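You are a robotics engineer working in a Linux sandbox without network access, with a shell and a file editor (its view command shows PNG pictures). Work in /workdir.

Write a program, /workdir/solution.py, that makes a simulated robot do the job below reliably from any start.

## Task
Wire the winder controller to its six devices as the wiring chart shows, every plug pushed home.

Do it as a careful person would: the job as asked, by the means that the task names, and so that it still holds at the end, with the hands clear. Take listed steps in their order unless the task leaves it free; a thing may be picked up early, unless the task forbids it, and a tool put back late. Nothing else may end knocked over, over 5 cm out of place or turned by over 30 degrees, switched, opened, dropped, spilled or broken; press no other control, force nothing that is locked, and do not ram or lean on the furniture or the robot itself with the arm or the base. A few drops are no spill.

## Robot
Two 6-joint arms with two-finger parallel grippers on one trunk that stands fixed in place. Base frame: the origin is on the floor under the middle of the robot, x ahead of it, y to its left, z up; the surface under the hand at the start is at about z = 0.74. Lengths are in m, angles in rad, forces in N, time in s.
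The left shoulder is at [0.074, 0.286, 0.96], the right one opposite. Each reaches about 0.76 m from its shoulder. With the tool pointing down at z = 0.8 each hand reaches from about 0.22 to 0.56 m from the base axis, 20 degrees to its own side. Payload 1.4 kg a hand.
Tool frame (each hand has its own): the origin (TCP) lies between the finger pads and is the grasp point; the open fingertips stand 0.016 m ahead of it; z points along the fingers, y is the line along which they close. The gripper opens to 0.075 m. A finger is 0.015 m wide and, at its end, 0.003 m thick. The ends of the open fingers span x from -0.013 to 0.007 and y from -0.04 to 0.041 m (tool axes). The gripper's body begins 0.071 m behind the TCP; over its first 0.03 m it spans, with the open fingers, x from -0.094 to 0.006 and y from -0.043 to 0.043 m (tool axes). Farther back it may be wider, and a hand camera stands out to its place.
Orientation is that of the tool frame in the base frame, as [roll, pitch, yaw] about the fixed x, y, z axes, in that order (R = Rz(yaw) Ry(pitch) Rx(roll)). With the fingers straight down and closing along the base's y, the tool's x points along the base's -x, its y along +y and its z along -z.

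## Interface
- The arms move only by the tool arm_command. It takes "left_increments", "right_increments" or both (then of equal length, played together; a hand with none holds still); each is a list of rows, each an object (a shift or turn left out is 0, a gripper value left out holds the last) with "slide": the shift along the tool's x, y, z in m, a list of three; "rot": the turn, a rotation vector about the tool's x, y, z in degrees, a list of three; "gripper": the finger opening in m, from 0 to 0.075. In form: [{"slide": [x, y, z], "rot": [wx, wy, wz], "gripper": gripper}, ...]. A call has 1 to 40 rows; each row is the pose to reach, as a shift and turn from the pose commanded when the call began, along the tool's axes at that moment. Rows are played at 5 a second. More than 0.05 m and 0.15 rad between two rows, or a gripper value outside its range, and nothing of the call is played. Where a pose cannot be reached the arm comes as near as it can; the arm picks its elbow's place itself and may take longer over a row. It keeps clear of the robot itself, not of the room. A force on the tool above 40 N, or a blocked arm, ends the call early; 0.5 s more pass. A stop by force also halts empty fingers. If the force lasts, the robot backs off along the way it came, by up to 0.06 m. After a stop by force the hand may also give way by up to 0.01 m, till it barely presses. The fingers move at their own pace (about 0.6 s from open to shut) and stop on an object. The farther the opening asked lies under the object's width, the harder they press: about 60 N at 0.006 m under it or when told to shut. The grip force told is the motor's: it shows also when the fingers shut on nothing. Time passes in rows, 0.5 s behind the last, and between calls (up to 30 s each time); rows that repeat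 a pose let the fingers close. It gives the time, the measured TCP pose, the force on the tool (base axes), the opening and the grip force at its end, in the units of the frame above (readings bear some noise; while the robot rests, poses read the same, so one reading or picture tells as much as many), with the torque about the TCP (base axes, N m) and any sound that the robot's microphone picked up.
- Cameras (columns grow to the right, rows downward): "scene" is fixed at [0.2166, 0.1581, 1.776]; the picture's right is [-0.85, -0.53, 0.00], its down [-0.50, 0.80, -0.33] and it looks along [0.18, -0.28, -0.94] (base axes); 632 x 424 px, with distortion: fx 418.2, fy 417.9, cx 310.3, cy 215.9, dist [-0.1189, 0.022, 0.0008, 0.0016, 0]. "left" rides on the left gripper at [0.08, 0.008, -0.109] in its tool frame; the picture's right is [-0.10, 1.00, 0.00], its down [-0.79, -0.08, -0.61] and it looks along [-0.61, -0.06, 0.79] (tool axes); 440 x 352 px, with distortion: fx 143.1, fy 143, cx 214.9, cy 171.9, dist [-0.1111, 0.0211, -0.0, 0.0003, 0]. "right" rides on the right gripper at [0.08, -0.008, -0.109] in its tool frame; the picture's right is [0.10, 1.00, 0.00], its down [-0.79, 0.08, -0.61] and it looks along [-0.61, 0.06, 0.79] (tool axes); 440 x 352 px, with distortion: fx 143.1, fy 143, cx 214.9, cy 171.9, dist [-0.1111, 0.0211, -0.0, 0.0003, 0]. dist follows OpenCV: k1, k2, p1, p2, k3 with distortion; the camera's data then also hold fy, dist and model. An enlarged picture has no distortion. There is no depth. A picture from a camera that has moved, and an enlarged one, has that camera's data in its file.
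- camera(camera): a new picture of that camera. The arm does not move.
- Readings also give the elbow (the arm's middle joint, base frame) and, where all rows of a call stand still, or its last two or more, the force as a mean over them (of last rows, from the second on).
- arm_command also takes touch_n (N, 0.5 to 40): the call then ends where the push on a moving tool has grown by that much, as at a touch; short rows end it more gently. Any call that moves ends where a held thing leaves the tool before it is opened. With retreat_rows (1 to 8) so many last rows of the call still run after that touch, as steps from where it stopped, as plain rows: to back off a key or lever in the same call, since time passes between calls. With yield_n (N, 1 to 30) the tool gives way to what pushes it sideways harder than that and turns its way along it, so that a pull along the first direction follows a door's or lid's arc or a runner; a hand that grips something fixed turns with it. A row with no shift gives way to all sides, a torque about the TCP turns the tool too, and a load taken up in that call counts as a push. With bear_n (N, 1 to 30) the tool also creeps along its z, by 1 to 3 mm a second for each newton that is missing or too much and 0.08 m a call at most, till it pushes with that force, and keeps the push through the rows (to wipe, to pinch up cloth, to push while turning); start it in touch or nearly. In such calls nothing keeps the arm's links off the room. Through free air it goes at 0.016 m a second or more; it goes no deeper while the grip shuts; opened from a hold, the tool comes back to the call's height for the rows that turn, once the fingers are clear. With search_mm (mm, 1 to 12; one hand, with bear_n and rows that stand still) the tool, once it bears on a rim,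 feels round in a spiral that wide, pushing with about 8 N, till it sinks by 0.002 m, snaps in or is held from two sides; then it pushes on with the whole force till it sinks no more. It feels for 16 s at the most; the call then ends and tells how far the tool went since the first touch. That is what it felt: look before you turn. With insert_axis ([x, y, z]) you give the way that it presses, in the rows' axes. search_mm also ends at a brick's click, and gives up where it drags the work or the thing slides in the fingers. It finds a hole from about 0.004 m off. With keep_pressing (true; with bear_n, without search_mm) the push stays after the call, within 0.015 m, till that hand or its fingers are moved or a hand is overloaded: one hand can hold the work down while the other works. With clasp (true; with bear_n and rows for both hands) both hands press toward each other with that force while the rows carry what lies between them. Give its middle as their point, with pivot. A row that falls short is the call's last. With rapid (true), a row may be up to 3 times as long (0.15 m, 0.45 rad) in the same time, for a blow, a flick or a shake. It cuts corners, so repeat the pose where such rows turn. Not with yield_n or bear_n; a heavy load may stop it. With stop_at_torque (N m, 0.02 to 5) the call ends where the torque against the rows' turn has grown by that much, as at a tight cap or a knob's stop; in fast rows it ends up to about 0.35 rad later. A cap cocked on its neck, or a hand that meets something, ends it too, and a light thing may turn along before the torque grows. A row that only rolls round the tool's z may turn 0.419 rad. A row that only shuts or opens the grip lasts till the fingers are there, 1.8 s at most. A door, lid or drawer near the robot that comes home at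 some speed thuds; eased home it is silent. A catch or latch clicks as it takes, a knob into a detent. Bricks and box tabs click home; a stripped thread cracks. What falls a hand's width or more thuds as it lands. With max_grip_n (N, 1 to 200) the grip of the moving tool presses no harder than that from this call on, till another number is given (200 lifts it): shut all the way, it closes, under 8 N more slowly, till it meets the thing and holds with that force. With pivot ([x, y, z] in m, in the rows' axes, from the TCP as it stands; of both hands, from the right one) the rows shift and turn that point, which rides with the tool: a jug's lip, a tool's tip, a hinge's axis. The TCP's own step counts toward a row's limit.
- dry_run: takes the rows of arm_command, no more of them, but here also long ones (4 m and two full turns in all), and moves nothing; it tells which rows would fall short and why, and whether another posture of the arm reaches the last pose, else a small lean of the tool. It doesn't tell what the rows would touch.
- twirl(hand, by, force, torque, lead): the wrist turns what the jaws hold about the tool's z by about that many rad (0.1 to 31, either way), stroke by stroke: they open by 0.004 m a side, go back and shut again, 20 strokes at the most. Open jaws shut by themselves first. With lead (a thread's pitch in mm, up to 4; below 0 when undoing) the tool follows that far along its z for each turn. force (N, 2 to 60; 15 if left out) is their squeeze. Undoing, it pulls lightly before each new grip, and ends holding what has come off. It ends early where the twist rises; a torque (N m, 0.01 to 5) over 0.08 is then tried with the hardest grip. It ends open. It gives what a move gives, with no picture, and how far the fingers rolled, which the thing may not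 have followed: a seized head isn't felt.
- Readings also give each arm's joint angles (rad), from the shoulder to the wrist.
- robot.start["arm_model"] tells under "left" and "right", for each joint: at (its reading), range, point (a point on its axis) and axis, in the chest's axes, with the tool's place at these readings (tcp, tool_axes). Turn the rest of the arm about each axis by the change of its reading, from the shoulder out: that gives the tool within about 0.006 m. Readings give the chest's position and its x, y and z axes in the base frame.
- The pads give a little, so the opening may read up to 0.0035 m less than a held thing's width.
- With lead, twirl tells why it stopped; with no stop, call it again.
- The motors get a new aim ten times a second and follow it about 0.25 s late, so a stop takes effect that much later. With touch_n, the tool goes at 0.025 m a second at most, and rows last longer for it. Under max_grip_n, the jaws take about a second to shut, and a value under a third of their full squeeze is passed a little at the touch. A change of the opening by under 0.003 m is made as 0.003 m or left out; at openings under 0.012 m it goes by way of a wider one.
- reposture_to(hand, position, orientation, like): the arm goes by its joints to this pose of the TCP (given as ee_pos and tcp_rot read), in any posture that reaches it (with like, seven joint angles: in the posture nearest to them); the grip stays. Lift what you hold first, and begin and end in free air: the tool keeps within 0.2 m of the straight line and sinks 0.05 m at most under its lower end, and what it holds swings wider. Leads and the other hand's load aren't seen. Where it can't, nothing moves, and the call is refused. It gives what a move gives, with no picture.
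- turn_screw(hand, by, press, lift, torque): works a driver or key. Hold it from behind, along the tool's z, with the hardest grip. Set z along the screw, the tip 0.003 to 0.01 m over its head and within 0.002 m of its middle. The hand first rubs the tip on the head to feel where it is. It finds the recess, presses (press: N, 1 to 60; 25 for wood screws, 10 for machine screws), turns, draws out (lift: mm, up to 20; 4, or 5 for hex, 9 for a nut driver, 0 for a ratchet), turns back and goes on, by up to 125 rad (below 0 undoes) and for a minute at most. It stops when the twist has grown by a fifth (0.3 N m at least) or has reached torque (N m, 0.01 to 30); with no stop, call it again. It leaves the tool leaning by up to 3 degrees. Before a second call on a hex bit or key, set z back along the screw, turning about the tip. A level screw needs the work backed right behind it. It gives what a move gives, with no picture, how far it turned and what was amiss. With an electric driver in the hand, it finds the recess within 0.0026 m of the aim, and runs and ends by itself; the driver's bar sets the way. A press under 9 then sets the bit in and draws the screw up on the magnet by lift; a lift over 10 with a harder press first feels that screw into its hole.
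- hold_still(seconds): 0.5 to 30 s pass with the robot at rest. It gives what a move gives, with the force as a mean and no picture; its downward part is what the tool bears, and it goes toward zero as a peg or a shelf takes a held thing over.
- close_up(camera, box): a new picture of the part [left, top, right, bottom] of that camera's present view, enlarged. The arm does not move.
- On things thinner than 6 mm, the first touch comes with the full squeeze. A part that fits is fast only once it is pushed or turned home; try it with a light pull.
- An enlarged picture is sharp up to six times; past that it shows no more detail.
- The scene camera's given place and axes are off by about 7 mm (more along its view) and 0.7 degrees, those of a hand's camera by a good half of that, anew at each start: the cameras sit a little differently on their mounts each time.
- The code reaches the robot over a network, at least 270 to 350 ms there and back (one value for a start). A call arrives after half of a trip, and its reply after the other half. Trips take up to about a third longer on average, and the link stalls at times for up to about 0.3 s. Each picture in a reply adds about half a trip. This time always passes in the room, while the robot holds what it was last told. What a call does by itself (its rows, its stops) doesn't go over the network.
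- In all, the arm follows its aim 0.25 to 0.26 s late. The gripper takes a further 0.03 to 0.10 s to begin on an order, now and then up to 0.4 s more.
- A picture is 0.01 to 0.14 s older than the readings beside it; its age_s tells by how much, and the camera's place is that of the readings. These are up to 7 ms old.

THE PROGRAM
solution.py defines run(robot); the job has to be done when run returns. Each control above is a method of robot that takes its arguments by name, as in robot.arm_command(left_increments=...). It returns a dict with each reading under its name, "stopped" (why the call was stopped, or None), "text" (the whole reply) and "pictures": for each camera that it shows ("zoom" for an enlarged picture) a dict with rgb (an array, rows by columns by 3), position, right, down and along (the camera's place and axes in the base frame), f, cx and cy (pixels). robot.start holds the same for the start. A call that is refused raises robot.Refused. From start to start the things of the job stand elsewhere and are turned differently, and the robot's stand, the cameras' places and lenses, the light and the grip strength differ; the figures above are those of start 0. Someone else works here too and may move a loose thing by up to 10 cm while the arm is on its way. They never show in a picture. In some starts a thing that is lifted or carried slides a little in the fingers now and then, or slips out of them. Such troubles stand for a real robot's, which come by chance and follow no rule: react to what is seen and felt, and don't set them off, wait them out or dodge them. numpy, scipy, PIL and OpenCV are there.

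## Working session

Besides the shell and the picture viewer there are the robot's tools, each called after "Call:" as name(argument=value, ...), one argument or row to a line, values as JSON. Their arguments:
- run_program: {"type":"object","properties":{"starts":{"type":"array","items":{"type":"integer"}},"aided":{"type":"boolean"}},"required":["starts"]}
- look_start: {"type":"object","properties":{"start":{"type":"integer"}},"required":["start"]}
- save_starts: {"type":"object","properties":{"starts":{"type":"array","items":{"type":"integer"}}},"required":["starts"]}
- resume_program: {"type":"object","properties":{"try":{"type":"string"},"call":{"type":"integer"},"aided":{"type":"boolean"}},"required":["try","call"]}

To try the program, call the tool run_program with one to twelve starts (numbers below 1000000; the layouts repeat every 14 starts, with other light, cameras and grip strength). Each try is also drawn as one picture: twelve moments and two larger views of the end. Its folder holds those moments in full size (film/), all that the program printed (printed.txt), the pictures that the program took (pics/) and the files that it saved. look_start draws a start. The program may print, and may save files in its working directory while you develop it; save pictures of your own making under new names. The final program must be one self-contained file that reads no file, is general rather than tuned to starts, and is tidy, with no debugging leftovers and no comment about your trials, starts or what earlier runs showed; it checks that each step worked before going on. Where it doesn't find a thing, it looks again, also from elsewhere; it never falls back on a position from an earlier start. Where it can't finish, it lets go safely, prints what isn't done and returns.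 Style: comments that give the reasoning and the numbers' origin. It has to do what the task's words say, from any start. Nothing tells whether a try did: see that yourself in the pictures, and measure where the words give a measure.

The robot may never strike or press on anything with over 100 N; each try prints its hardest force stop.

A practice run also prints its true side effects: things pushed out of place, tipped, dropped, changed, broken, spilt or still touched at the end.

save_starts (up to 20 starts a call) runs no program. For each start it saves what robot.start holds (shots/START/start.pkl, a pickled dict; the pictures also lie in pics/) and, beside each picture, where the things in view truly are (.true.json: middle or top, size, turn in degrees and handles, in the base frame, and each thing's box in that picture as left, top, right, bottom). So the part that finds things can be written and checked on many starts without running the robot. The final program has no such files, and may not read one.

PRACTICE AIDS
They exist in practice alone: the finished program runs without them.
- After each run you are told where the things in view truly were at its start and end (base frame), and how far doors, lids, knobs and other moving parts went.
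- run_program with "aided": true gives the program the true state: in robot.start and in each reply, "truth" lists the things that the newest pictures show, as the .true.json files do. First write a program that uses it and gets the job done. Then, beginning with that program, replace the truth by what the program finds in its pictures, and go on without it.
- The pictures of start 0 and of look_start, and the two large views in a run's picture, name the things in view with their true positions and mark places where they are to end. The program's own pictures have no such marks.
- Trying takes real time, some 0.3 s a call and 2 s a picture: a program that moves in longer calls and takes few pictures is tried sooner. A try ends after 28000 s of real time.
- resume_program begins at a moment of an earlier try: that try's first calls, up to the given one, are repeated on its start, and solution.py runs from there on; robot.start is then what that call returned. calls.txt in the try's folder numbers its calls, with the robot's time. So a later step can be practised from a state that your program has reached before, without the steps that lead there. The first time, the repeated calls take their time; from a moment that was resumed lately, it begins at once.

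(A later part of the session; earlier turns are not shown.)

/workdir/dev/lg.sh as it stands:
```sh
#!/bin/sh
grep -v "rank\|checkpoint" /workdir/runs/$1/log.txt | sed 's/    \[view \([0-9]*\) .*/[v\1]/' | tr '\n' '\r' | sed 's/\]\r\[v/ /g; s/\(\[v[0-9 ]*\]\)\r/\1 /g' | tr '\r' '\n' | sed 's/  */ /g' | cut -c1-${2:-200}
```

```bash
cd /workdir; for r in 031_start98 031_start107; do sh dev/lg.sh $r 220 | awk '!/^ (plug|in hand|socket|before|other)/'; done
```

```text
survey: misfit 0.59 {'controller': [0.568, -0.103, -0.003, -0.002], 'right': [0.42, -0.444, -1.583, -0.004], 'left': [0.424, 0.239, 1.584, -0.004]}
[v0] chart ['yellow', 'orange', 'purple', 'white', 'blue', 'red'] [0.89 0.91 0.81 0.63 0.85 0.72] 1.0
[v1 2] seen {}
Connection blue right cost 2.5 [35. 8. 0.] False ('right', 1) [ 0.514 -0.285] -91 spot [0.3037 0.0781 0.7483] None t 58.1
 down [-0.6 -0.3 -1.1] short -3.6 width 14.9 
 lay [ 0.368 -0.274 0.84 ] 100.0
 lay [ 0.348 -0.274 1.04 ] 1.3
 hoist [ 0.395 -0.269 1.256] [-0. -2. -8.] [-1.6 1.6 -5.8] 0.0149 
 hoist [0.329 0.118 1.256] [ 2. -1. -9.] [-3.7 -4.7 -7.1] 0.0149 
 drive 24: tip [12.8 -0.5 -0.4] rot [-0.4 0.3 -0.7] F [ 0.8 -0.7 -2.4] snap 
[v5 6] seen {'blue': [([0.296, 0.02, 0.748], 110)]}
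Connection blue right cost 1.7 [35. 0. 0.] False ('right', 1) [ 0.42 -0.428] -91 spot [ 0.3635 -0.0021 0.7483] ('right', 1) t 110.6
 down [-1.2 0.8 -4.7] short -3.0 width 14.9 
 pull 14: tip [ 3.4 1.3 -1.6] rot [-0.2 0.2 0.8] F [10.8 4.6 0.5] 
 pull 22: tip [-102.3 -4.7 -34.1] rot [-2.4 20.8 6.2] F [-0.8 3.4 0.1] pop 
 hoist [ 0.465 -0.375 1.256] [ 4. -0. -4.] [-1.3 1.6 -0.7] 0.0148 
 hoist [0.397 0.031 1.256] [ 2. -1. -5.] [-2.4 -3.2 -3.7] 0.0148 
 drive 24: tip [ 2.5 -3.6 -2.4] rot [-1. 1.9 0.1] F [-4.2 -4. 2.1] 
 pull 2: tip [-8.8 -0.8 -5.1] rot [-0.4 1.8 1.1] F [ 0.1 3.2 -2.3] 
 drive 24: tip [1.7 2.5 1.1] rot [0.1 1.3 0.2] F [-3.5 -3.8 1.5] 
 pull 2: tip [-12.1 1.9 -3.8] rot [-0.1 2. 1. ] F [-0.6 4.5 -1.3] 
 drive 24: tip [12.3 -0.4 -0.3] rot [ 0. -0.1 -0.7] F [ 0.1 -3.3 -1.4] snap 
[v11 12] seen {'blue': [([0.39, -0.076, 0.748], 33)]}
Connection blue right cost 3.7 [40. 0. 0.] False ('right', 1) [ 0.42 -0.428] -91 spot [0.3036 0.0181 0.7483] ('right', 1) t 183.6
 down [-1.7 1.6 -4.3] short -1.7 width 14.9 
 pull 14: tip [ 3.9 1.5 -1.6] rot [-0.3 0.9 1.2] F [11.2 4.2 0. ] 
 pull 22: tip [-98.2 -0.4 -35.7] rot [-2. 20. 7.1] F [-2. 5.1 -0.3] pop 
 hoist [ 0.465 -0.374 1.256] [ 3. -1. -7.] [-0.1 1.5 -1. ] 0.0148 
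 hoist [0.332 0.055 1.256] [ 4. -1. -6.] [-2.2 -4.2 -5.5] 0.0148 
 drive 24: tip [13.1 -0.5 -0.3] rot [ 0.4 -0.9 -0.7] F [-0.8 -4.3 -0.6] snap 
[v15 16] seen {'blue': [([0.33, -0.045, 0.747], 42)]}
Connection blue right cost 0.8 [35. 0. 0.] False ('controller', 4) [ 0.33 -0.045] 42 spot None None t 232.5
 down [ 0.6 -1.3 -0.1] short -1.6 width 17.9 stopped in row 4 (right hand): the force on the tool passed its limit at 40 N (the readings are from after the stop); the commanded pose is now the measured one
[v18] Trouble: the fingers shut on the wrong thing
[v19 20] seen {'blue': [([0.33, -0.045, 0.747], 45)]}
Connection blue right cost 13.0 [40. 0. 24.] False ('controller', 4) [ 0.33 -0.045] 45 spot None None t 250.3
 down [1.9 4. 5.7] short 0.5 width 14.3 
 drive 24: tip [-1.8 -1.1 -6.1] rot [-0.5 2.9 0.5] F [-1.3 -0.9 1.8] 
 pull 2: tip [-16. -0.7 -13.7] rot [-0.2 2.5 0.6] F [ 3.7 1.1 -2.4] 
 drive 24: tip [ 9.6 -1. 2.8] rot [-0.1 0.2 -0.4] F [-8.7 -1.9 0.7] 
 drive 29: tip [11.3 -1.3 2.2] rot [ 0.2 0.3 -0.4] F [-8.2 -2.2 1.3] snap 
[v25 26] seen {}
Connection white right cost 0.6 [35. 0. 0.] False ('right', 0) [ 0.417 -0.27 ] -86 spot [0.3486 0.038 0.7483] None t 307.9
 down [ 0.7 3.9 -0.7] short -0.8 width 14.4 
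 hoist [ 0.458 -0.248 1.376] [ 5. 1. -4.] [-3.3 -0.2 -7.7] 0.0144 
 hoist [0.379 0.074 1.256] [ 4. 4. -7.] [-2.5 -4. -5.3] 0.0144 
 drive 24: tip [ 2.7 0.7 -1.1] rot [-0.4 0.7 0.6] F [-3.6 -2.6 0.3] 
 drive 29: tip [ 2.6 1.3 -1.6] rot [-0.6 0.5 0.5] F [-3.4 2.3 1.4] 
 pull 2: tip [-9. -0.8 -7.6] rot [-0.6 1.8 0.7] F [-0.2 4.8 -3.4] 
 drive 24: tip [14.2 -1.1 0.1] rot [-0. -1. -0.6] F [-1.3 -3.7 -0.8] snap 
[v30 31] seen {'white': [([0.386, 0.021, 0.748], 105)]}
Connection white right cost 1.8 [35. 0. 0.] False ('right', 0) [ 0.51 -0.429] -91 spot [0.3338 0.098 0.7483] ('right', 0) t 368.2
 down [-1. 1.3 -5.1] short -4.0 width 15.0 
 pull 14: tip [ 2.7 1.3 -1. ] rot [0. 0.8 0.9] F [12.3 9. 0. ] 
 pull 22: tip [-122.4 -0.4 -31.9] rot [-2.6 20.6 8.3] F [-0.8 6.7 0.4] pop 
 lay [ 0.348 -0.367 1.04 ] 0.2
 hoist [ 0.393 -0.378 1.376] [ 4. -1. -6.] [-2.1 2.6 -5.4] 0.015 
 hoist [0.36 0.137 1.256] [ 3. 1. -6.] [-4.2 -6.4 -8.4] 0.0149 
 drive 24: tip [14.6 -1.5 -0.9] rot [-0.1 -0.6 -1.3] F [-0.2 -5.1 -2.8] snap 
[v34 35] seen {'white': [([0.386, 0.021, 0.748], 107)]}
Connection white right cost 1.7 [35. 0. 0.] False ('controller', 3) [0.386 0.021] 107 spot None None t 423.1
 down [5.2 3.5 4.6] short -0.1 width 14.3 
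 drive 24: tip [ 7.2 -0.8 6. ] rot [0.5 0.6 0. ] F [-3.7 -1.2 -1.2] snap 
[v38 39] 
survey: misfit 0.48 {'controller': [0.474, -0.106, -0.013, -0.009], 'right': [0.326, -0.446, -1.585, -0.004], 'left': [0.33, 0.238, 1.565, 0.004]}
[v0 1] chart ['yellow', 'orange', 'purple', 'white', 'blue', 'red'] [0.82 0.89 0.91 0.95 0.84 0.78] 1.0
[v2 3] seen {}
Connection purple right cost 4.6 [35. 0. 0.] False ('left', 1) [0.391 0.054] 86 spot [ 0.3419 -0.284 0.7483] None t 66.5
 down [ 0.4 -1.3 -0.1] short -1.8 width 15.1 
 hoist [0.279 0.081 1.256] [ 1. -2. -6.] [-0.1 -1. -4.2] 0.015 
 hoist [ 0.389 -0.281 1.256] [ 5. 1. -8.] [-1.9 1.2 -4.9] 0.015 
 drive 24: tip [11.4 0.5 2.4] rot [ 0.2 -0.5 0.4] F [ 7.8 -7.2 -0.7] snap 
[v6 7] seen {'purple': [([0.367, -0.244, 0.748], -79)]}
Connection purple right cost 5.9 [35. 0. 0.] False ('left', 1) [0.33 0.222] 90 spot [ 0.3276 -0.2238 0.7483] ('left', 1) t 111.8
 down [-1.2 0.4 -3.1] short -2.8 width 15.1 
 pull 14: tip [ 4.3 -2.6 -3.3] rot [ 0.1 0.7 -0.3] F [9.2 2. 0. ] 
 pull 22: tip [-47.8 -8.3 -34.8] rot [-4.1 9.4 -3.4] F [-2.5 1.4 0.3] pop stopped in row 11 (right hand): the force on the tool passed its limit
 hoist [0.325 0.159 1.256] [ 1. 2. -3.] [-0.2 -1.1 -1.2] 0.015 
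 hoist [ 0.373 -0.211 1.256] [-1. 3. 0.] [-0.6 1.7 -2.2] 0.015 
 drive 24: tip [ 0.4 2.6 -4.9] rot [1.2 2.2 0.3] F [ 5.1 -6.2 0.8] 
 pull 2: tip [-12.6 -1.3 -6.5] rot [ 0.5 2. -0.5] F [-9.3 6.7 0.5] 
 drive 24: tip [ 0.1 -0.7 6.9] rot [ 0.1 2. -0.1] F [ 0.5 -4.5 0.3] 
 pull 2: tip [-8.9 -3.4 4.3] rot [-0.4 0.5 -0.7] F [-5.9 4.3 0.1] 
 drive 24: tip [10.6 -0.4 2.8] rot [-0.2 -0.4 0.4] F [ 6.7 -7.3 -1.5] snap 
[v12 13] seen {'purple': [([0.365, -0.244, 0.749], -78)]}
Connection purple right cost 7.4 [40. 0. 0.] False ('left', 1) [0.33 0.222] 90 spot [ 0.3411 -0.344 0.7483] ('left', 1) t 192.6
 down [-1.4 -2.2 -3.4] short -1.4 width 15.1 
 pull 14: tip [ 3.8 -2.7 -4.3] rot [ 0. 0.3 -0.4] F [4.4 4.8 2. ] 
 pull 22: tip [-71.6 -15.8 -39.3] rot [ 2.9 13. -6.4] F [-1.7 4.3 5.8] pop 
 hoist [0.326 0.158 1.256] [ 23. 36. -50.] [-3.9 -9. -8. ] 0.015 
 lay [0.259 0.28 1.04 ] 0.2
 hoist [0.232 0.201 1.256] [119. 8. -83.] [-0.7 -3.8 -2.2] 0.015 row 2 (row 2: the arm is stretched; short by 0.037 m and 0.105 rad)
 lay [ 0.252 -0.234 1.04 ] 0.5
 hoist [ 0.306 -0.216 1.256] [-5. 2. -0.] [-0.3 -0.9 -2.8] 0.015 
 hoist [ 0.388 -0.351 1.256] [ 2. 2. -5.] [-1.4 0.5 -3.1] 0.015 
 drive 24: tip [11.7 -0.3 2.3] rot [-0. -0.9 0.2] F [ 6.7 -5.8 -1. ] snap 
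[v16 17] seen {'purple': [([0.354, -0.243, 0.747], -86)]}
Connection purple right cost 1.7 [35. 0. 12.] False ('controller', 2) [ 0.354 -0.243] -86 spot None None t 253.9
 down [-1.1 0.4 1.2] short 0.6 width 15.0 
 drive 24: tip [11.2 -0.4 1.4] rot [ 0.8 0.5 -0.1] F [-6.1 -4.1 -1.2] snap 
[v20 21] seen {}
Connection yellow right cost 5.7 [35. 0. 0.] False ('left', 2) [ 0.307 -0.412] -85 spot [ 0.3269 -0.2838 0.7483] None t 286.2
 down [-0.2 0.4 1. ] short -1.4 width 15.0 
 hoist [ 0.35 -0.415 1.376] [ 2. 5. -6.] [-0.4 1.5 -7.1] 0.015 
 hoist [ 0.374 -0.281 1.256] [ 3. 5. -6.] [1.3 0.4 4.1] 0.015 
 drive 24: tip [11.5 1.4 0.9] rot [-0.5 -0.6 0.2] F [-6.6 4.1 -0.2] snap 
[v24 25] seen {'yellow': [([0.336, -0.213, 0.749], -63)]}
Connection yellow left cost 6.0 [29. 0. 0.] False ('left', 2) [0.42 0.222] 90 spot [ 0.3276 -0.2238 0.7483] ('left', 2) t 328.2
 down [-0.6 -0.2 -2.8] short -1.8 width 14.8 
 pull 14: tip [ 3.1 -0.1 -1.2] rot [-0.1 0.7 0.1] F [14.6 7.5 0.9] 
 pull 22: tip [-110.7 0.1 -10. ] rot [-1.3 20.8 1.2] F [2.9 8.1 0.5] pop 
 hoist [0.464 0.145 1.376] [ 5. -1. -8.] [-4.3 1.8 -8. ] 0.015 
 hoist [ 0.301 -0.172 1.256] [-2. -2. -7.] [-3.3 6. -7.5] 0.015 
 drive 24: tip [13.9 -0.3 -0.1] rot [0.3 0.1 0.5] F [ 1. 2.7 -2.8] snap 
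[v28 29] seen {'yellow': [([0.289, -0.054, 0.748], -43)]}
Connection yellow right cost 7.5 [35. 0. 0.] False ('left', 2) [0.42 0.222] 90 spot [ 0.3111 -0.3436 0.7483] ('left', 2) t 381.2
 down [ 0.7 -2. -6.6] short -2.5 width 15.0 
 pull 14: tip [ 5.1 -3.1 -4.1] rot [ 0.1 0.8 -0.2] F [8.5 2.8 0.7] 
 pull 22: tip [-87.3 -32.8 -37.4] rot [ 1.9 14.2 -8.8] F [-5.7 10. 6. ] pop 
 hoist [0.338 0.057 1.376] [ 31. 54. -30.] [-3.5 -5.4 -8.9] 0.0146 
 lay [0.259 0.281 1.04 ] 0.5
 hoist [0.207 0.128 1.376] [170. 13. -56.] [-1.5 -0.8 -2. ] 0.0146 row 2 (row 2: the arm is stretched; short by 0.034 m and 0.087 rad)
 hoist [ 0.306 -0.217 1.376] [ 3. 2. -8.] [ 0.4 -2. -4.9] 0.0148 
 hoist [ 0.357 -0.352 1.256] [ 0. -2. -8.] [-0.2 2.5 3.1] 0.0148 
 drive 24: tip [13.3 0.7 1.4] rot [-0.5 -0.5 0.3] F [ 6.5 -5.8 -4.4] snap 
[v32 33] seen {'yellow': [([0.357, -0.239, 0.749], -95)]}
Connection yellow left cost 1.6 [40. 0. 0.] False ('controller', 0) [ 0.357 -0.239] -95 spot None None t 449.6
 down [ 0.8 -2.7 0.9] short 0.4 width 15.0 
 drive 24: tip [2. 1.1 2.1] rot [ 0.4 1.3 -0.4] F [-1.5 -3.3 -0.1] 
 pull 2: tip [-11.5 1.1 -4.8] rot [ 0.7 2. -1. ] F [-3.8 4.5 1.1] 
 drive 24: tip [12.6 0.9 1.1] rot [ 0.4 -1. 0.6] F [ 2.5 -5. -1.6] snap 
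[v38 39] 
```

```bash
cd /workdir; for r in 031_start98 031_start107 030_start101 030_start105; do echo $r; grep -h "^Connection\|before:\|drive 24\|socket \[\|in hand" runs/$r/log.txt | sed 's/  */ /g' | awk '/^Connection/{c=$2" "$3" "$10 $11 $12} /in hand/{h=$0} /socket/{s=$0; b=""} /before/{b=b" | "$0} /drive 24/{print c, b, "=>", $0}' | sed 's/ before: tip//g; s/F \[[^]]*\]//g; s/drive 24: tip//' | cut -c1-230; done
```

```text
031_start98
blue right ('right',1)[  |  [-3.6 -2.1 -4.5] rot [-0.2 0.3 0.3]   |  [-2.9 1.7 2.3] rot [-0. 0.1 -0.3]   =>   [12.8 -0.5 -0.4] rot [-0.4 0.3 -0.7]  snap 
blue right ('right',1)[  |  [-4. 2.2 -1.9] rot [ 0.1 0. -0.2]   =>   [ 2.5 -3.6 -2.4] rot [-1. 1.9 0.1]  
blue right ('right',1)[  |  [-2.3 -1.1 -0.6] rot [-0.2 0. -0.1]   =>   [1.7 2.5 1.1] rot [0.1 1.3 0.2]  
blue right ('right',1)[  |  [-2.5 -0.3 -1.3] rot [0.1 0.2 0.1]   =>   [12.3 -0.4 -0.3] rot [ 0. -0.1 -0.7]  snap 
blue right ('right',1)[  |  [-1.8 2.7 1.3] rot [ 0.5 0.1 -0.2]   =>   [13.1 -0.5 -0.3] rot [ 0.4 -0.9 -0.7]  snap 
blue right ('controller',4)[  |  [-3.5 0.1 -2. ] rot [-0.4 0.8 -0.1]   =>   [-1.8 -1.1 -6.1] rot [-0.5 2.9 0.5]  
blue right ('controller',4)[  |  [-7.5 -2.7 -6.7] rot [-0.6 1.4 -0.1]   |  [-2.5 2.9 1.8] rot [ 0.2 -0.1 0.1]   =>   [ 9.6 -1. 2.8] rot [-0.1 0.2 -0.4]  
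white right ('right',0)[  |  [-3.6 -0. -1.4] rot [ 0.1 -0.1 0. ]   =>   [ 2.7 0.7 -1.1] rot [-0.4 0.7 0.6]  
white right ('right',0)[  |  [-3. 1.4 2. ] rot [-0. 0.3 0.1]   =>   [14.2 -1.1 0.1] rot [-0. -1. -0.6]  snap 
white right ('right',0)[  |  [-4.1 5.6 3.6] rot [0.9 0. 0.3]   |  [-1.3 -5.1 -2.5] rot [-0.8 0. -0.2]   |  [-0.9 3.4 -0.9] rot [ 0.7 -0.2 0.2]   =>   [14.6 -1.5 -0.9] rot [-0.1 -0.6 -1.3]  snap 
white right ('controller',3)[0.386  |  [-5. -2.9 -7. ] rot [-0.5 0.8 0.3]   |  [-5.2 -1.4 -5.4] rot [-0.2 0.5 -0.3]   |  [-4.4 0.8 -0.5] rot [0.1 0.7 0.4]   =>   [ 7.2 -0.8 6. ] rot [0.5 0.6 0. ]  snap 
031_start107
purple right ('left',1)[0.391  |  [-2.4 -0.9 -0.7] rot [ 0.3 -0.1 -0.2]   =>   [11.4 0.5 2.4] rot [ 0.2 -0.5 0.4]  snap 
purple right ('left',1)[0.33  |  [-2.4 0.2 -1.4] rot [-0.1 0.2 -0.1]   =>   [ 0.4 2.6 -4.9] rot [1.2 2.2 0.3]  
purple right ('left',1)[0.33  |  [-4.6 2.4 -4.6] rot [0.6 0.6 0.3]   |  [-3.8 -0.1 -3.5] rot [ 0.3 0.5 -0.3]   |  [-4.6 1.1 -4. ] rot [0.1 0.5 0.3]   |  [-2.4 -0.3 4.6] rot [ 0.1 -0.2 -0.1]   =>   [ 0.1 -0.7 6.9] rot [ 0.1 2. -0.1
purple right ('left',1)[0.33  |  [-4.5 2.5 -6.7] rot [0.8 0.8 0.1]   |  [-5.7 1. -7.2] rot [0.4 1. 0.2]   |  [-2.1 0.1 -1.3] rot [ 0.1 -0.1 -0.4]   =>   [10.6 -0.4 2.8] rot [-0.2 -0.4 0.4]  snap 
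purple right ('left',1)[0.33  |  [-2.6 0.7 -1.1] rot [0. 0.4 0. ]   =>   [11.7 -0.3 2.3] rot [-0. -0.9 0.2]  snap 
purple right ('controller',2)[  |  [-2.7 0.5 -0.3] rot [-0. -0.1 0.2]   =>   [11.2 -0.4 1.4] rot [ 0.8 0.5 -0.1]  snap 
yellow right ('left',2)[  |  [-4.3 -0.4 -3. ] rot [0.2 0.4 0. ]   =>   [11.5 1.4 0.9] rot [-0.5 -0.6 0.2]  snap 
yellow left ('left',2)[0.42  |  [-2.1 0.1 -0.3] rot [ 0.2 -0.3 -0.5]   =>   [13.9 -0.3 -0.1] rot [0.3 0.1 0.5]  snap 
yellow right ('left',2)[0.42  |  [-3.8 0.9 -1.6] rot [ 0.1 -0. 0. ]   =>   [13.3 0.7 1.4] rot [-0.5 -0.5 0.3]  snap 
yellow left ('controller',0)[  |  [-3.8 1.2 -5.4] rot [ 0.6 0.5 -0.1]   |  [-1.4 -0.7 1.5] rot [-0.4 -0.3 0.2]   =>   [2. 1.1 2.1] rot [ 0.4 1.3 -0.4]  
yellow left ('controller',0)[  |  [-4.9 0.3 -2.6] rot [ 0. 0.4 -0.3]   =>   [12.6 0.9 1.1] rot [ 0.4 -1. 0.6]  snap 
030_start101
yellow left False('left',2)  |  [-1.7 -0.3 0.8] rot [-0.1 -0. -0. ]   =>   [16.7 -0.9 1.5] rot [-0.6 -1.3 0.2]  snap 
yellow left ('controller',0)[  |  [ 0.2 -0.1 -0.5] rot [-0.4 -0. 0.1]   =>   [8.9 0.2 2.4] rot [0.7 0.4 0.1]  
purple right ('left',1)[  |  [-3.1 0.2 -1.2] rot [ 0.2 0.1 -0.2]   =>   [13.1 0.9 2.1] rot [-0.6 -0.5 0.1]  
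purple right ('controller',2)[  |  [-3.7 -0.5 -1.2] rot [0. 0.5 0.1]   =>   [ 0.6 -4.8 -2.9] rot [-0.6 3. 0.3]  
purple right ('controller',2)[  |  [-4. -1.3 -2.8] rot [-0.2 0. -0. ]   =>   [ 1. -5.7 -1.9] rot [-0.4 2.9 0.2]  
purple right ('controller',2)[  |  [-2.4 -1.5 -2. ] rot [-0.6 0. -0.2]   =>   [ 0.7 -5.8 -1.6] rot [-0.5 2.3 0.1]  
purple right ('controller',2)[  |  [-3.8 -1.7 -2.2] rot [-0.3 0.2 -0.2]   =>   [ 0.9 -6.4 -4.1] rot [-0.6 2.7 0.4]  
purple left ('controller',2)[  |  [-2.7 0.8 -0.7] rot [ 0.2 0.2 -0.4]   =>   [11.9 1.2 1.4] rot [ 0.6 -0.5 0.4]  snap 
blue left False('controller',4)  |  [-2.8 0.6 -0.9] rot [0.2 0. 0.1]   =>   [11.2 0. 0.4] rot [-0.7 1.2 -0.3]  
blue right ('right',1)[0.404  |  [-3.9 -0.6 1.7] rot [ 0.2 -0.4 0.3]   =>   [11.9 -0.4 0.9] rot [-0.4 -0.5 0. ]  snap 
red right ('right',2)[  |  [-3.1 -0.8 0.4] rot [ 0.3 -0.2 0.1]   =>   [14. -1. 2.2] rot [-0.6 -1.4 -0.4]  snap 
red right ('controller',5)[0.269  |  [-6.2 -1.5 -3.5] rot [-0.3 0.8 -0.1]   =>   [11.8 -1. 1.1] rot [ 0.5 0.8 -0.1]  snap 
orange right ('left',0)[0.324  |  [-5.8 0.4 -4. ] rot [ 0.2 0.4 -0.4]   =>   [5.1 2.8 6.5] rot [0.9 1.3 0.3]  
orange right ('left',0)[0.324  |  [-3.6 2.4 -3.7] rot [0.4 0.4 0.4]   =>   [16.9 -0.2 1.5] rot [ 0.5 -1.3 -0.1]  snap 
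orange right ('controller',1)[  |  [-3.6 0. -0.5] rot [-0.1 0. -0.1]   =>   [11.8 -1.2 1. ] rot [ 1. 1.3 -0.3]  snap 
white right ('right',0)[  |  [-4.1 -0.5 0.8] rot [ 0.1 -0.1 0.2]   =>   [10.8 -0.8 0.8] rot [-0.7 -0. 0.2]  snap 
white right ('controller',3)[  |  [-1.3 -2. -0.7] rot [-0.4 0. 0.1]   =>   [11.5 0.5 1.4] rot [ 0.7 0.5 -0.2]  snap 
030_start105
blue right ('right',1)[0.411  |  [-4. 0.2 -0.6] rot [ 0.1 -0. -0.2]   =>   [12.4 -0.2 0.8] rot [ 0. -0.1 -0.6]  snap 
blue right ('controller',4)[0.4  |  [-3.4 -1.4 0.2] rot [-0.1 0.1 -0.4]   =>   [9.1 0.3 1.4] rot [0.3 0.9 0.2]  snap 
orange right ('left',0)[0.266  |  [-3.7 -0.7 -0.3] rot [ 0. -0.3 0. ]   =>   [10.5 -0.6 1.3] rot [-0.1 -0.1 0.3]  snap 
orange right ('controller',1)[  |  [-4. -0.2 -4.5] rot [-0.4 0.7 0.4]   =>   [ 0.9 -12.3 -1.7] rot [-2.4 2.2 -0.3]  
orange right ('controller',1)[  |  [-2.7 -1.2 -1.4] rot [-0.4 0.1 -0.1]   =>   [12. 0. -0.] rot [ 1.1 0.6 -0. ]  snap 
yellow right ('left',2)[0.284  |  [-4. 0.1 -3. ] rot [ 0.1 0.2 -0.3]   =>   [12.1 -0.1 1.4] rot [-0.4 -0.7 0.4]  snap 
purple right ('left',1)[  |  [-2.6 -0.9 0.7] rot [ 0. -0. -0.2]   =>   [11.2 0.1 1.9] rot [ 0.4 -0.5 0.3]  snap 
white right ('right',0)[0.359  |  [-5.8 -1.2 -2.2] rot [-0.4 -0. 0.5]   =>   [13.6 -0.4 0.7] rot [ 0.1 -0.3 -1. ]  snap 
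white right ('controller',3)[  |  [-4.2 0.1 -1. ] rot [-0.2 0.3 0.3]   =>   [11.8 0.5 0.8] rot [0.3 0.2 0. ]  snap 
red right False('right',2)  |  [-4.1 -1.6 -3.9] rot [-0.9 0.1 0.3]   =>   [13.5 0.6 2.2] rot [ 0.3 -0.6 -0.7]  snap 
purple right ('controller',2)[  |  [-1.8 0.3 0.4] rot [-0.1 -0. -0.2]   =>   [12.5 -0.8 0.5] rot [ 0.5 -0.1 0.2]  snap 
red right False('controller',5)  |  [-3.6 0.3 -0.6] rot [-0.1 0.5 0.3]   =>   [11. -0.3 2. ] rot [-0. 0. -0.]  
```

```bash
cd /workdir; ls; ls src dev; wc -l src/*.py; cat src/10_base.py src/20_arm.py
```

```text
dev
pics
runs
shots
solution.py
src
src_v1
src_v2
src_v3
src_v4
src_v5
src_v6
src_v7
start0
v
dev:
__pycache__
build.sh
calls.py
ck.py
devrun.py
draw.py
exp.py
exp30.py
exp_head.py
final.py
full.py
lg.sh
lib0.py
main.py
mont.py
old.py
rec.py
rings0.py
showv.py
t1.py
t10.py
t11.py
t12.py
t13.py
t14.py
t15.py
t16.py
t17.py
t18.py
t19.py
t2.py
t20.py
t21.py
t22.py
t23.py
t24.py
t25.py
t26.py
t3.py
t30.py
t31.py
t32.py
t33.py
t34.py
t4.py
t40.py
t41.py
t42.py
t43.py
t44.py
t45.py
t46.py
t47.py
t48.py
t49.py
t5.py
t50.py
t51.py
t52.py
t53.py
t54.py
t55.py
t56.py
t6.py
t60.py
t61.py
t62.py
t7.py
t8.py
t9.py
truth.py

src:
10_base.py
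20_arm.py
30_rings.py
35_cell.py
40_plugs.py
45_cords.py
47_chart.py
50_space.py
60_bench.py
70_hands.py
80_job.py
90_run.py
   243 src/10_base.py
   202 src/20_arm.py
    96 src/30_rings.py
   101 src/35_cell.py
   228 src/40_plugs.py
    70 src/45_cords.py
   108 src/47_chart.py
   186 src/50_space.py
   238 src/60_bench.py
   302 src/70_hands.py
   244 src/80_job.py
   158 src/90_run.py
  2176 total
import functools
import itertools
import sys, traceback  # dbg
import math
from collections import Counter, namedtuple

import cv2
import numpy as np
from scipy.ndimage import map_coordinates
from scipy.optimize import linear_sum_assignment
from scipy.sparse.csgraph import dijkstra, minimum_spanning_tree
from scipy.spatial.distance import cdist
from scipy.spatial.transform import Rotation

rad = math.radians
AHEAD, ACROSS, UP = np.eye(3)

# ---- Sizes of the parts (m), measured in enlarged pictures -------------------------------
BENCH_Z = 0.74
SOCKET_Z = 0.782                                   # all sockets are level, 42 mm over the bench
# The three rows of sockets: how many, how far apart, and the radius of the ring printed round each.
ROW_COUNT = {"controller": 6, "left": 3, "right": 3}
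ROW_PITCH = {"controller": 0.06, "left": 0.09, "right": 0.09}
RING_RADIUS = {"controller": 0.0132, "left": 0.0177, "right": 0.0177}
# A plug along its axis, from its middle: cone, coloured barrel, nut, pin.
TAIL, BARREL_REAR, BARREL_FRONT, NUT_FRONT, PIN_TIP = -0.028, -0.018, 0.008, 0.016, 0.028
CORD_RADIUS, CONE_RADII, BARREL_RADIUS, NUT_RADIUS, PIN_RADIUS = 0.0022, (0.0035, 0.006), 0.008, 0.0087, 0.0049
LEAD_SPAN = 0.466                                  # between the middles of a taut lead's plugs
LYING_Z = BENCH_Z + 0.0083                         # axis of a plug that lies on its nut's flat
# Sections of a finger in the tool frame: z, front x, rear x, thickness.
FINGER = np.array([[16, -6, 4, 3], [4, -15, 6, 5], [-10, -28, 7, 9], [-35, -51, 7, 25], [-50, -80, 7, 33],
                   [-62, -94, 7, 38]]) / 1000
APEX_SPREAD = 0.0034                               # the fingers' apexes are this much farther apart than the opening
FULL_OPEN = 0.075


class Trouble(Exception):
    """A step did not work; the message says which."""


class Caught(Trouble):
    """A lead holds the hand back."""


# ---- Geometry: these work on single vectors and 4 x 4 poses, and on arrays of them -----------
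def norm(v):
    return np.linalg.norm(v, axis=-1)


def unit(v):
    return v / norm(v)[..., None]


def dot(a, b):
    return (a * b).sum(-1)


def apply(rotation, v):
    return (rotation @ np.asarray(v)[..., None])[..., 0]


def turn(axis, angle=1.0):
    """Rotation matrix for a turn about the axis by its length times the angle."""
    vector = np.asarray(angle, float)[..., None] * axis
    return Rotation.from_rotvec(vector.reshape(-1, 3)).as_matrix().reshape(*vector.shape, 3)


def turn_vector(matrix):
    return Rotation.from_matrix(matrix).as_rotvec()


def wrap(angle):
    return (angle + math.pi) % (2 * math.pi) - math.pi


def level(heading):
    return np.stack([np.cos(heading), np.sin(heading), np.zeros_like(heading)], -1)


def flat(v):
    return v * [1, 1, 0]


def heading_of(v):
    return np.arctan2(v[..., 1], v[..., 0])


def angle_about(axis, a, b):
    """The turn about the axis that brings a in line with b."""
    return np.arctan2(dot(axis, np.cross(a, b)), dot(a, b) - dot(a, axis) * dot(b, axis))


def pose(rotation, position):
    t = np.zeros(np.broadcast_shapes(np.shape(rotation)[:-2], np.shape(position)[:-1]) + (4, 4))
    t[..., :3, :3], t[..., :3, 3], t[..., 3, 3] = rotation, position, 1
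    return t


def inverse(t):
    back = np.swapaxes(t[..., :3, :3], -1, -2)
    return pose(back, -apply(back, t[..., :3, 3]))


def carry(t, points):
    return apply(t[..., :3, :3], points) + t[..., :3, 3]


def shifted(t, shift):
    return pose(t[..., :3, :3], t[..., :3, 3] + shift)


def between(a, b, share):
    rotation = turn(turn_vector(b[:3, :3] @ a[:3, :3].T), share) @ a[:3, :3]
    return pose(rotation, a[:3, 3] + np.multiply.outer(share, b[:3, 3] - a[:3, 3]))


def gap(a, b):
    """Distance and angle between two poses."""
    return norm(a[:3, 3] - b[:3, 3]), norm(turn_vector(a[:3, :3] @ b[:3, :3].T))


def frame(middle, axis):
    """The frame of a plug or socket: x along its axis, y level."""
    across = unit(np.cross(UP, axis))
    return pose(np.stack([axis, across, np.cross(axis, across)], -1), middle)


def tool_axes(heading, tilt):
    """Fingers down and tilted forward along the heading, the camera behind them."""
    return turn(UP, heading) @ turn(ACROSS, math.pi - np.asarray(tilt))


def fit_numbers(misfits, numbers, rounds=8):
    """Gauss-Newton on misfits that are 1 at their usual size; those beyond 2 count less and less."""
    for k in range(rounds):
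        now = misfits(numbers)
        slopes = np.column_stack([misfits(numbers + 1e-6 * change) - now for change in np.eye(len(numbers))]) / 1e-6
        weight = (1 + (now / 2) ** 2) ** (-0.5 if k else 0.0)
        numbers = numbers - np.linalg.solve((slopes.T * weight) @ slopes + np.eye(len(numbers)), (slopes.T * weight) @ now)
    return numbers


class Chain:
    """An arm's kinematics: a base turn, three parallel pitch joints and two wrist joints that cross."""
    JOINTS = [0, 1, 3, 4, 5, 6]                    # the third of the seven readings is a dummy

    def __init__(self, start, side):
        model = start["arm_model"][side]
        chest = pose(np.array(start["chest axes"]).T, start["chest position"])
        self.zero, self.limits, point, axis = (np.array(model[key])[self.JOINTS]
                                               for key in ("at", "range", "point", "axis"))
        self.point, self.axis = carry(chest, point), unit(apply(chest[:3, :3], axis))
        self.tool = chest @ pose(Rotation.from_matrix(np.array(model["tool_axes"]).T).as_matrix(), model["tcp"])
        self.wrist = self.point[4] + self.axis[4] * dot(self.point[5] - self.point[4], self.axis[4])
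        self.wrist_in_tool = carry(inverse(self.tool), self.wrist)

    def forward(self, joints):
        rotations = turn(self.axis, joints - self.zero)
        links = pose(rotations, self.point - apply(rotations, self.point))
        tool = self.tool
        for k in range(5, -1, -1):
            tool = links[..., k, :, :] @ tool
        return tool

    def levers(self, joints):
        """How far (m) the hand's weight, 0.1 m up the gripper, hangs out from each joint's axis."""
        heights = carry(self.forward(joints[..., None, :] + 1e-4 * np.eye(7, 6)), [-0.04, 0.0, -0.1])[..., 2]
        return (heights[..., :6] - heights[..., 6:]) / 1e-4

    def solve(self, tool):
        """Joint angles for a tool pose, and the elbow's bend (below 0: out of reach)."""
        axis, point, pitch = self.axis, self.point, self.axis[1]
        wrist = carry(tool, self.wrist_in_tool)
        base = angle_about(axis[0], self.wrist - point[0], wrist - point[0])
        undo = turn(axis[0], -base)
        rest = undo @ tool[..., :3, :3] @ self.tool[:3, :3].T
        # The wrist's swing alone takes the last axis out of the arm's plane.
        swing = np.arcsin(np.clip(dot(pitch, rest @ axis[5]), -1, 1)) - math.asin(pitch @ axis[5])
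        swing = swing * np.sign(np.linalg.det([pitch, axis[4], axis[5]]))
        swung = turn(axis[4], swing)
        total = angle_about(pitch, swung @ axis[5], rest @ axis[5])
        pitched = turn(pitch, total)
        spin = angle_about(axis[5], axis[4], np.swapaxes(pitched @ swung, -1, -2) @ rest @ axis[4])
        # Upper arm and forearm make a triangle with the line from the shoulder to the fourth joint.
        line = apply(undo, wrist - point[0]) + point[0] - pitched @ (self.wrist - point[3]) - point[1]
        upper, fore = point[2] - point[1], point[3] - point[2]
        cosine = (dot(line, line) - upper @ upper - fore @ fore) / (2 * norm(upper) * norm(fore))
        bend = np.arccos(np.clip(cosine, -1, 1))
        elbow = bend - angle_about(pitch, upper, fore)
        shoulder = angle_about(pitch, upper + turn(pitch, elbow) @ fore, line)
        joints = self.zero + np.stack([base, shoulder, elbow, wrap(total - shoulder - elbow), swing, spin], -1)
        joints[..., 5] = wrap(joints[..., 5])
        return joints, np.where(cosine < 1, bend, 1 - cosine)


class View:
    """A picture, with the camera's pose (axes: right, down, along) in the base frame."""

    def __init__(self, picture):
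        self.rgb = picture["rgb"].astype(np.float32)
        self.f = picture["f"]
        self.centre = np.array([picture["cx"], picture["cy"]])
        self.dist = np.array(picture.get("dist", np.zeros(5)), float)
        axes = np.column_stack([picture[key] for key in ("right", "down", "along")])
        self.camera = pose(Rotation.from_matrix(axes).as_matrix(), picture["position"])

    @property
    def eye(self):
        return self.camera[:3, 3]

    def project(self, points):
        local = (np.asarray(points) - self.eye) @ self.camera[:3, :3]
        slope = local[..., :2] / np.maximum(local[..., 2:], 1e-3)
        square = (slope ** 2).sum(-1, keepdims=True)
        return self.centre + self.f * slope * (1 + self.dist[0] * square + self.dist[1] * square ** 2)

    def rays(self, pixels):
        """Lines of sight in the camera's own axes (for enlarged pictures, which have no distortion)."""
        slope = (np.asarray(pixels, float) - self.centre) / self.f
        return unit(np.concatenate([slope, np.ones_like(slope[..., :1])], -1))

    def on_level(self, pixels, height):
        rays = self.rays(pixels) @ self.camera[:3, :3].T
        return self.eye + rays * (height - self.eye[2]) / np.minimum(rays[..., 2:], -1e-3)

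    def inside(self, pixels, margin=0):
        size = np.array(self.rgb.shape[1::-1])
        return ((pixels >= margin) & (pixels <= size - 1 - margin)).all(-1)

    def pixel_size(self, point):
        """Off the camera's axis things are drawn larger, by the cosine one way and by its square the other."""
        sight = point - self.eye
        return norm(sight) * np.abs(unit(sight) @ self.camera[:3, 2]) ** 1.5 / self.f


def sample(image, pixels):
    """Bilinear values of a grey or colour image."""
    where = [pixels[..., 1], pixels[..., 0]]
    if image.ndim == 2:
        return map_coordinates(image, where, order=1, mode="nearest")
    return np.stack([sample(image[..., k], pixels) for k in range(image.shape[2])], -1)


# ---- The arms ----------------------------------------------------------------------------
# How far (rad) friction lets each motor trail its command, from slow strokes to and fro.
JOINT_LAG = np.array([0.004, 0.013, 0.010, 0.008, 0.008, 0.008])
# The joints' stiffness (N m a rad): the torque told in a push, over how far each then trails its command.
STIFFNESS = np.array([80, 80, 80, 15, 10, 10])
# How far a joint trails its motor, from pictures of the same pose; gravity takes up the play of the others.
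GEAR_PLAY = np.array([0.0025, 0.0005, 0.0, 0.0, 0.0015, 0.001])
# What the readings miss, with its usual size and spread: each joint's offset (rad) and sag (rad per m of lever),
# then the turn (rad) and shift (m) of the shoulder's seat, and of the camera's.
USUAL_ERROR = np.r_[np.zeros(6), 0, 0.028, 0.025, 0.08, 0.08, 0, 0, -0.02, 0, np.zeros(9)]
ERROR_SPREAD = np.r_[0.01, 0.012, 0.02, 0.04, 0.04, 0.06, 1e-3, 0.015, 0.03, 0.035, 0.08, 1e-3,
                     0.007, 0.007, 1e-3, [0.005] * 3, [0.005] * 3, [0.004] * 3]


def finger_sections(opening):
    """Corners of the fingers' sections in the tool frame: finger, section, corner, xyz."""
    return np.array([[[[x, side * (opening / 2 + y), z] for x in (front, rear) for y in (0, thick)]
                      for z, front, rear, thick in FINGER] for side in (1, -1)])


def finger_apexes(opening):
    """The corners of the two fingertips that the hand camera sees."""
    return np.array([[FINGER[0, 2], side * (opening + APEX_SPREAD) / 2, FINGER[0, 0]] for side in (1, -1)])


class Arm:
    """One arm. Poses given to it and by it are true ones: the readings with the calibration applied."""

    def __init__(self, robot, side):
        self.robot, self.side = robot, side
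        self.sign = 1 if side == "left" else -1
        self.chain = Chain(robot.start, side)
        self.note(robot.start)
        self.take_error(USUAL_ERROR)
        self.lens = View(robot.start["pictures"][side])
        self.mount = inverse(self.reading) @ self.lens.camera
        self.command = self.reading.copy()         # rows count from the commanded pose, so it is tracked
        self.going = np.zeros(6)                   # which way each joint moved last, -1 to 1
        # Raised beside the trunk, the hand is out of the other's way.
        self.rest = pose(tool_axes(self.sign * rad(30), 0.0), [0.25, self.sign * 0.46, 1.0])
        # Each call costs nearly a second, so rows (command, opening) wait till a reading or a picture is needed.
        self.waiting, self.aim = [], None
        self.parked, self.heard, self.hitch = False, "", None

    def take_error(self, error):
        self.error, self.offsets, self.sag = error, error[:6], error[6:12]
        shoulder = self.chain.point[0]
        self.base_error = pose(turn(error[12:15]), shoulder - turn(error[12:15]) @ shoulder + error[15:18])
        self.mount_error = pose(turn(error[18:21]), error[21:])

    def note(self, reply):
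        side = self.side
        self.reply = reply
        self.reading = pose(Rotation.from_euler("xyz", reply[side + "_tcp_rot"]).as_matrix(), reply[side + "_ee_pos"])
        self.joints = np.array(reply[side + "_joint angles"])[Chain.JOINTS]
        self.force = np.array(reply[side + "_wrist_force"])
        self.width = reply[side + "_gripper_width"]

    def nudge(self, joints, change):
        """What a small change of the joint angles does to a pose in the base frame."""
        return self.chain.forward(joints + change) @ inverse(self.chain.forward(joints))

    def corrected(self, stated, joints, going, levers):
        return self.base_error @ self.nudge(joints, self.offsets - GEAR_PLAY * going - self.sag * levers) @ stated

    @property
    def tool(self):
        return self.corrected(self.reading, self.joints, self.going, self.chain.levers(self.joints))

    @property
    def camera_in_tool(self):
        return self.mount @ self.mount_error

    def solve(self, tool):
        """The motors' angles for a true pose."""
        joints = self.chain.solve(inverse(self.base_error) @ tool)[0] - self.offsets
        return joints + self.sag * self.chain.levers(joints + self.sag * self.chain.levers(joints))

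    def reached(self, joints):
        """The true pose for the motors' angles."""
        return self.base_error @ self.chain.forward(joints + self.offsets - self.sag * self.chain.levers(joints))

    def room(self, tool):
        """How far (rad) the tightest joint is from its limit at a true pose; below 0: no reach."""
        joints, bend = self.chain.solve(inverse(self.base_error) @ tool)
        low, high = self.chain.limits.T + self.offsets
        # An elbow that is nearly straight cannot push along the arm, so it counts as a limit too.
        return np.minimum(np.minimum(joints - low, high - joints).min(-1), bend - 0.25)

    def winding(self, joints, point, force):
        """How far the motors must aim past these angles for a point of the tool to push with a force.

        A command that merely lies beyond the touch would tip the soft wrist by half a degree a newton.
        """
        places = carry(self.chain.forward(joints[..., None, :] + 1e-5 * np.eye(7, 6)), point)
        return dot(places[..., :6, :] - places[..., 6:, :], force[..., None, :]) / 1e-5 / STIFFNESS

    @property
    def end(self):
        """Where the hand will be once the waiting rows are played."""
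        return self.reached(self.aim) if self.waiting else self.tool

    @property
    def last_command(self):
        return self.waiting[-1][0] if self.waiting else self.command

    def path(self, tools, step, by_joints=False):
        """The motors' angles, a row each, through true poses on straight lines or by the joints."""
        rows = []
        for start, goal in zip([self.end, *tools], tools):
            distance, angle = gap(start, goal)
            count = max(1, math.ceil(max(distance / step, angle / 0.125)))
            rows.append(np.linspace(self.solve(start), self.solve(goal), count + 1)[1:] if by_joints
                        else self.solve(between(start, goal, np.arange(1, count + 1) / count)))
        return np.concatenate(rows)

    def add(self, path, opening=None, winding=0.0):
        """Adds a path to the waiting rows, leading each joint by its friction's lag and its play."""
        self.parked, self.aim = False, self.solve(self.end)
        for aim, more in zip(path, np.broadcast_to(winding, path.shape)):
            # A joint that is to move by 3 mrad or more must be led by the whole lag.
            self.going, self.aim = np.clip(self.going + (aim - self.aim) / 0.0015, -1, 1), aim
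            command = self.chain.forward(np.clip(aim + self.going * (JOINT_LAG + GEAR_PLAY) + more, *self.chain.limits.T))
            distance, angle = gap(self.last_command, command)
            count = max(1, math.ceil(max(distance / 0.049, angle / 0.147)))       # a row may be 0.05 m and 0.15 rad
            self.waiting += [(row, opening) for row in between(self.last_command, command, np.arange(1, count + 1) / count)]

    def follow(self, tools, opening=None, step=0.03):
        self.add(self.path(tools, step), opening)

    def grip(self, opening):
        """A row that only works the fingers lasts till they are there."""
        self.aim = self.solve(self.end)
        self.waiting.append((self.last_command, opening))

    def play(self):
        """Plays the waiting rows, 40 to a call; tells whether all of them were played."""
        waiting, self.waiting, self.heard = self.waiting, [], ""
        for first in range(0, len(waiting), 40):
            rows = []
            for command, opening in waiting[first:first + 40]:
                step = inverse(self.command) @ command
                rows.append({"slide": step[:3, 3].tolist(), "rot": np.degrees(turn_vector(step[:3, :3])).tolist(),
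                             **({} if opening is None else {"gripper": opening})})
            self.note(self.robot.arm_command(**{self.side + "_increments": rows}))
            self.command = command
            self.heard += str(self.reply.get("heard", ""))
            self.hitch = self.reply["stopped"] or next((self.reply[key] for key in self.reply if "out of reach" in key), None)
            if self.hitch:                         # the robot's command is then where the hand has got to
                self.going, self.command = np.zeros(6), self.reading.copy()
                return False
        return True

    def arrive(self):
        """Plays rows that are to end in free air."""
        if self.waiting and not self.play():
            raise Trouble(f"the {self.side} hand was stopped on its way: {self.hitch}")

    def take_bearings(self, share=1.0):
        """In free air the command is the reading plus the lag. Taking it so makes up for what the motors sag."""
        self.command = self.nudge(self.joints, share * self.going * JOINT_LAG) @ self.reading

    def look(self, point, zoom):
        """An enlarged picture round a point given in the base frame."""
        self.arrive()
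        self.lens.camera = self.tool @ self.camera_in_tool
        size = np.array(self.lens.rgb.shape[1::-1], float)
        half = size / zoom / 2
        middle = np.clip(self.lens.project(point), half, size - half)
        reply = self.robot.close_up(camera=self.side, box=[float(v) for v in (*(middle - half), *(middle + half))])
        view = View(reply["pictures"]["zoom"])
        view.arm, view.width = self, self.width
        view.state = view.camera, self.joints, self.going, self.chain.levers(self.joints)
        self.place(view)
        # By the time of the picture the joints have settled, and have crept up by a quarter of their lag.
        self.reading = view.state[0] @ inverse(self.mount)
        self.take_bearings(0.75)
        return view

    def place(self, view):
        """Gives a view of this arm the camera's and the tool's true poses, by the present calibration."""
        view.camera = self.corrected(*view.state) @ self.mount_error
        view.tool = view.camera @ inverse(self.camera_in_tool)

    def viewpoint(self, point, heading, slant, distance, most=60):
        """A tool pose that has the point in the part of the picture that the fingers leave free.

        The camera looks at it along the heading, slanted from the vertical. The free part reaches from
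        19 degrees behind the fingers' direction to 33 ahead of it. Other headings and slants are tried in turn.
        """
        options = [(abs(swing) + abs(more) + abs(ahead - 12) / 2, swing, more, ahead)
                   for swing in range(-60, 61, 15) for more in (-10, 0, 10, 20) for ahead in (2, 12, 20) if abs(swing) <= most]
        for _, swing, more, ahead in sorted(options):
            way, angle = heading + rad(swing), slant + rad(more)
            eye = point + distance * (math.cos(angle) * UP - math.sin(angle) * level(way))
            axes = tool_axes(way, angle - rad(ahead))
            tool = pose(axes, eye - axes @ self.mount[:3, 3])
            if self.room(tool) > 0.1 and tool[2, 3] > BENCH_Z + 0.125:
                return tool
        return None
```

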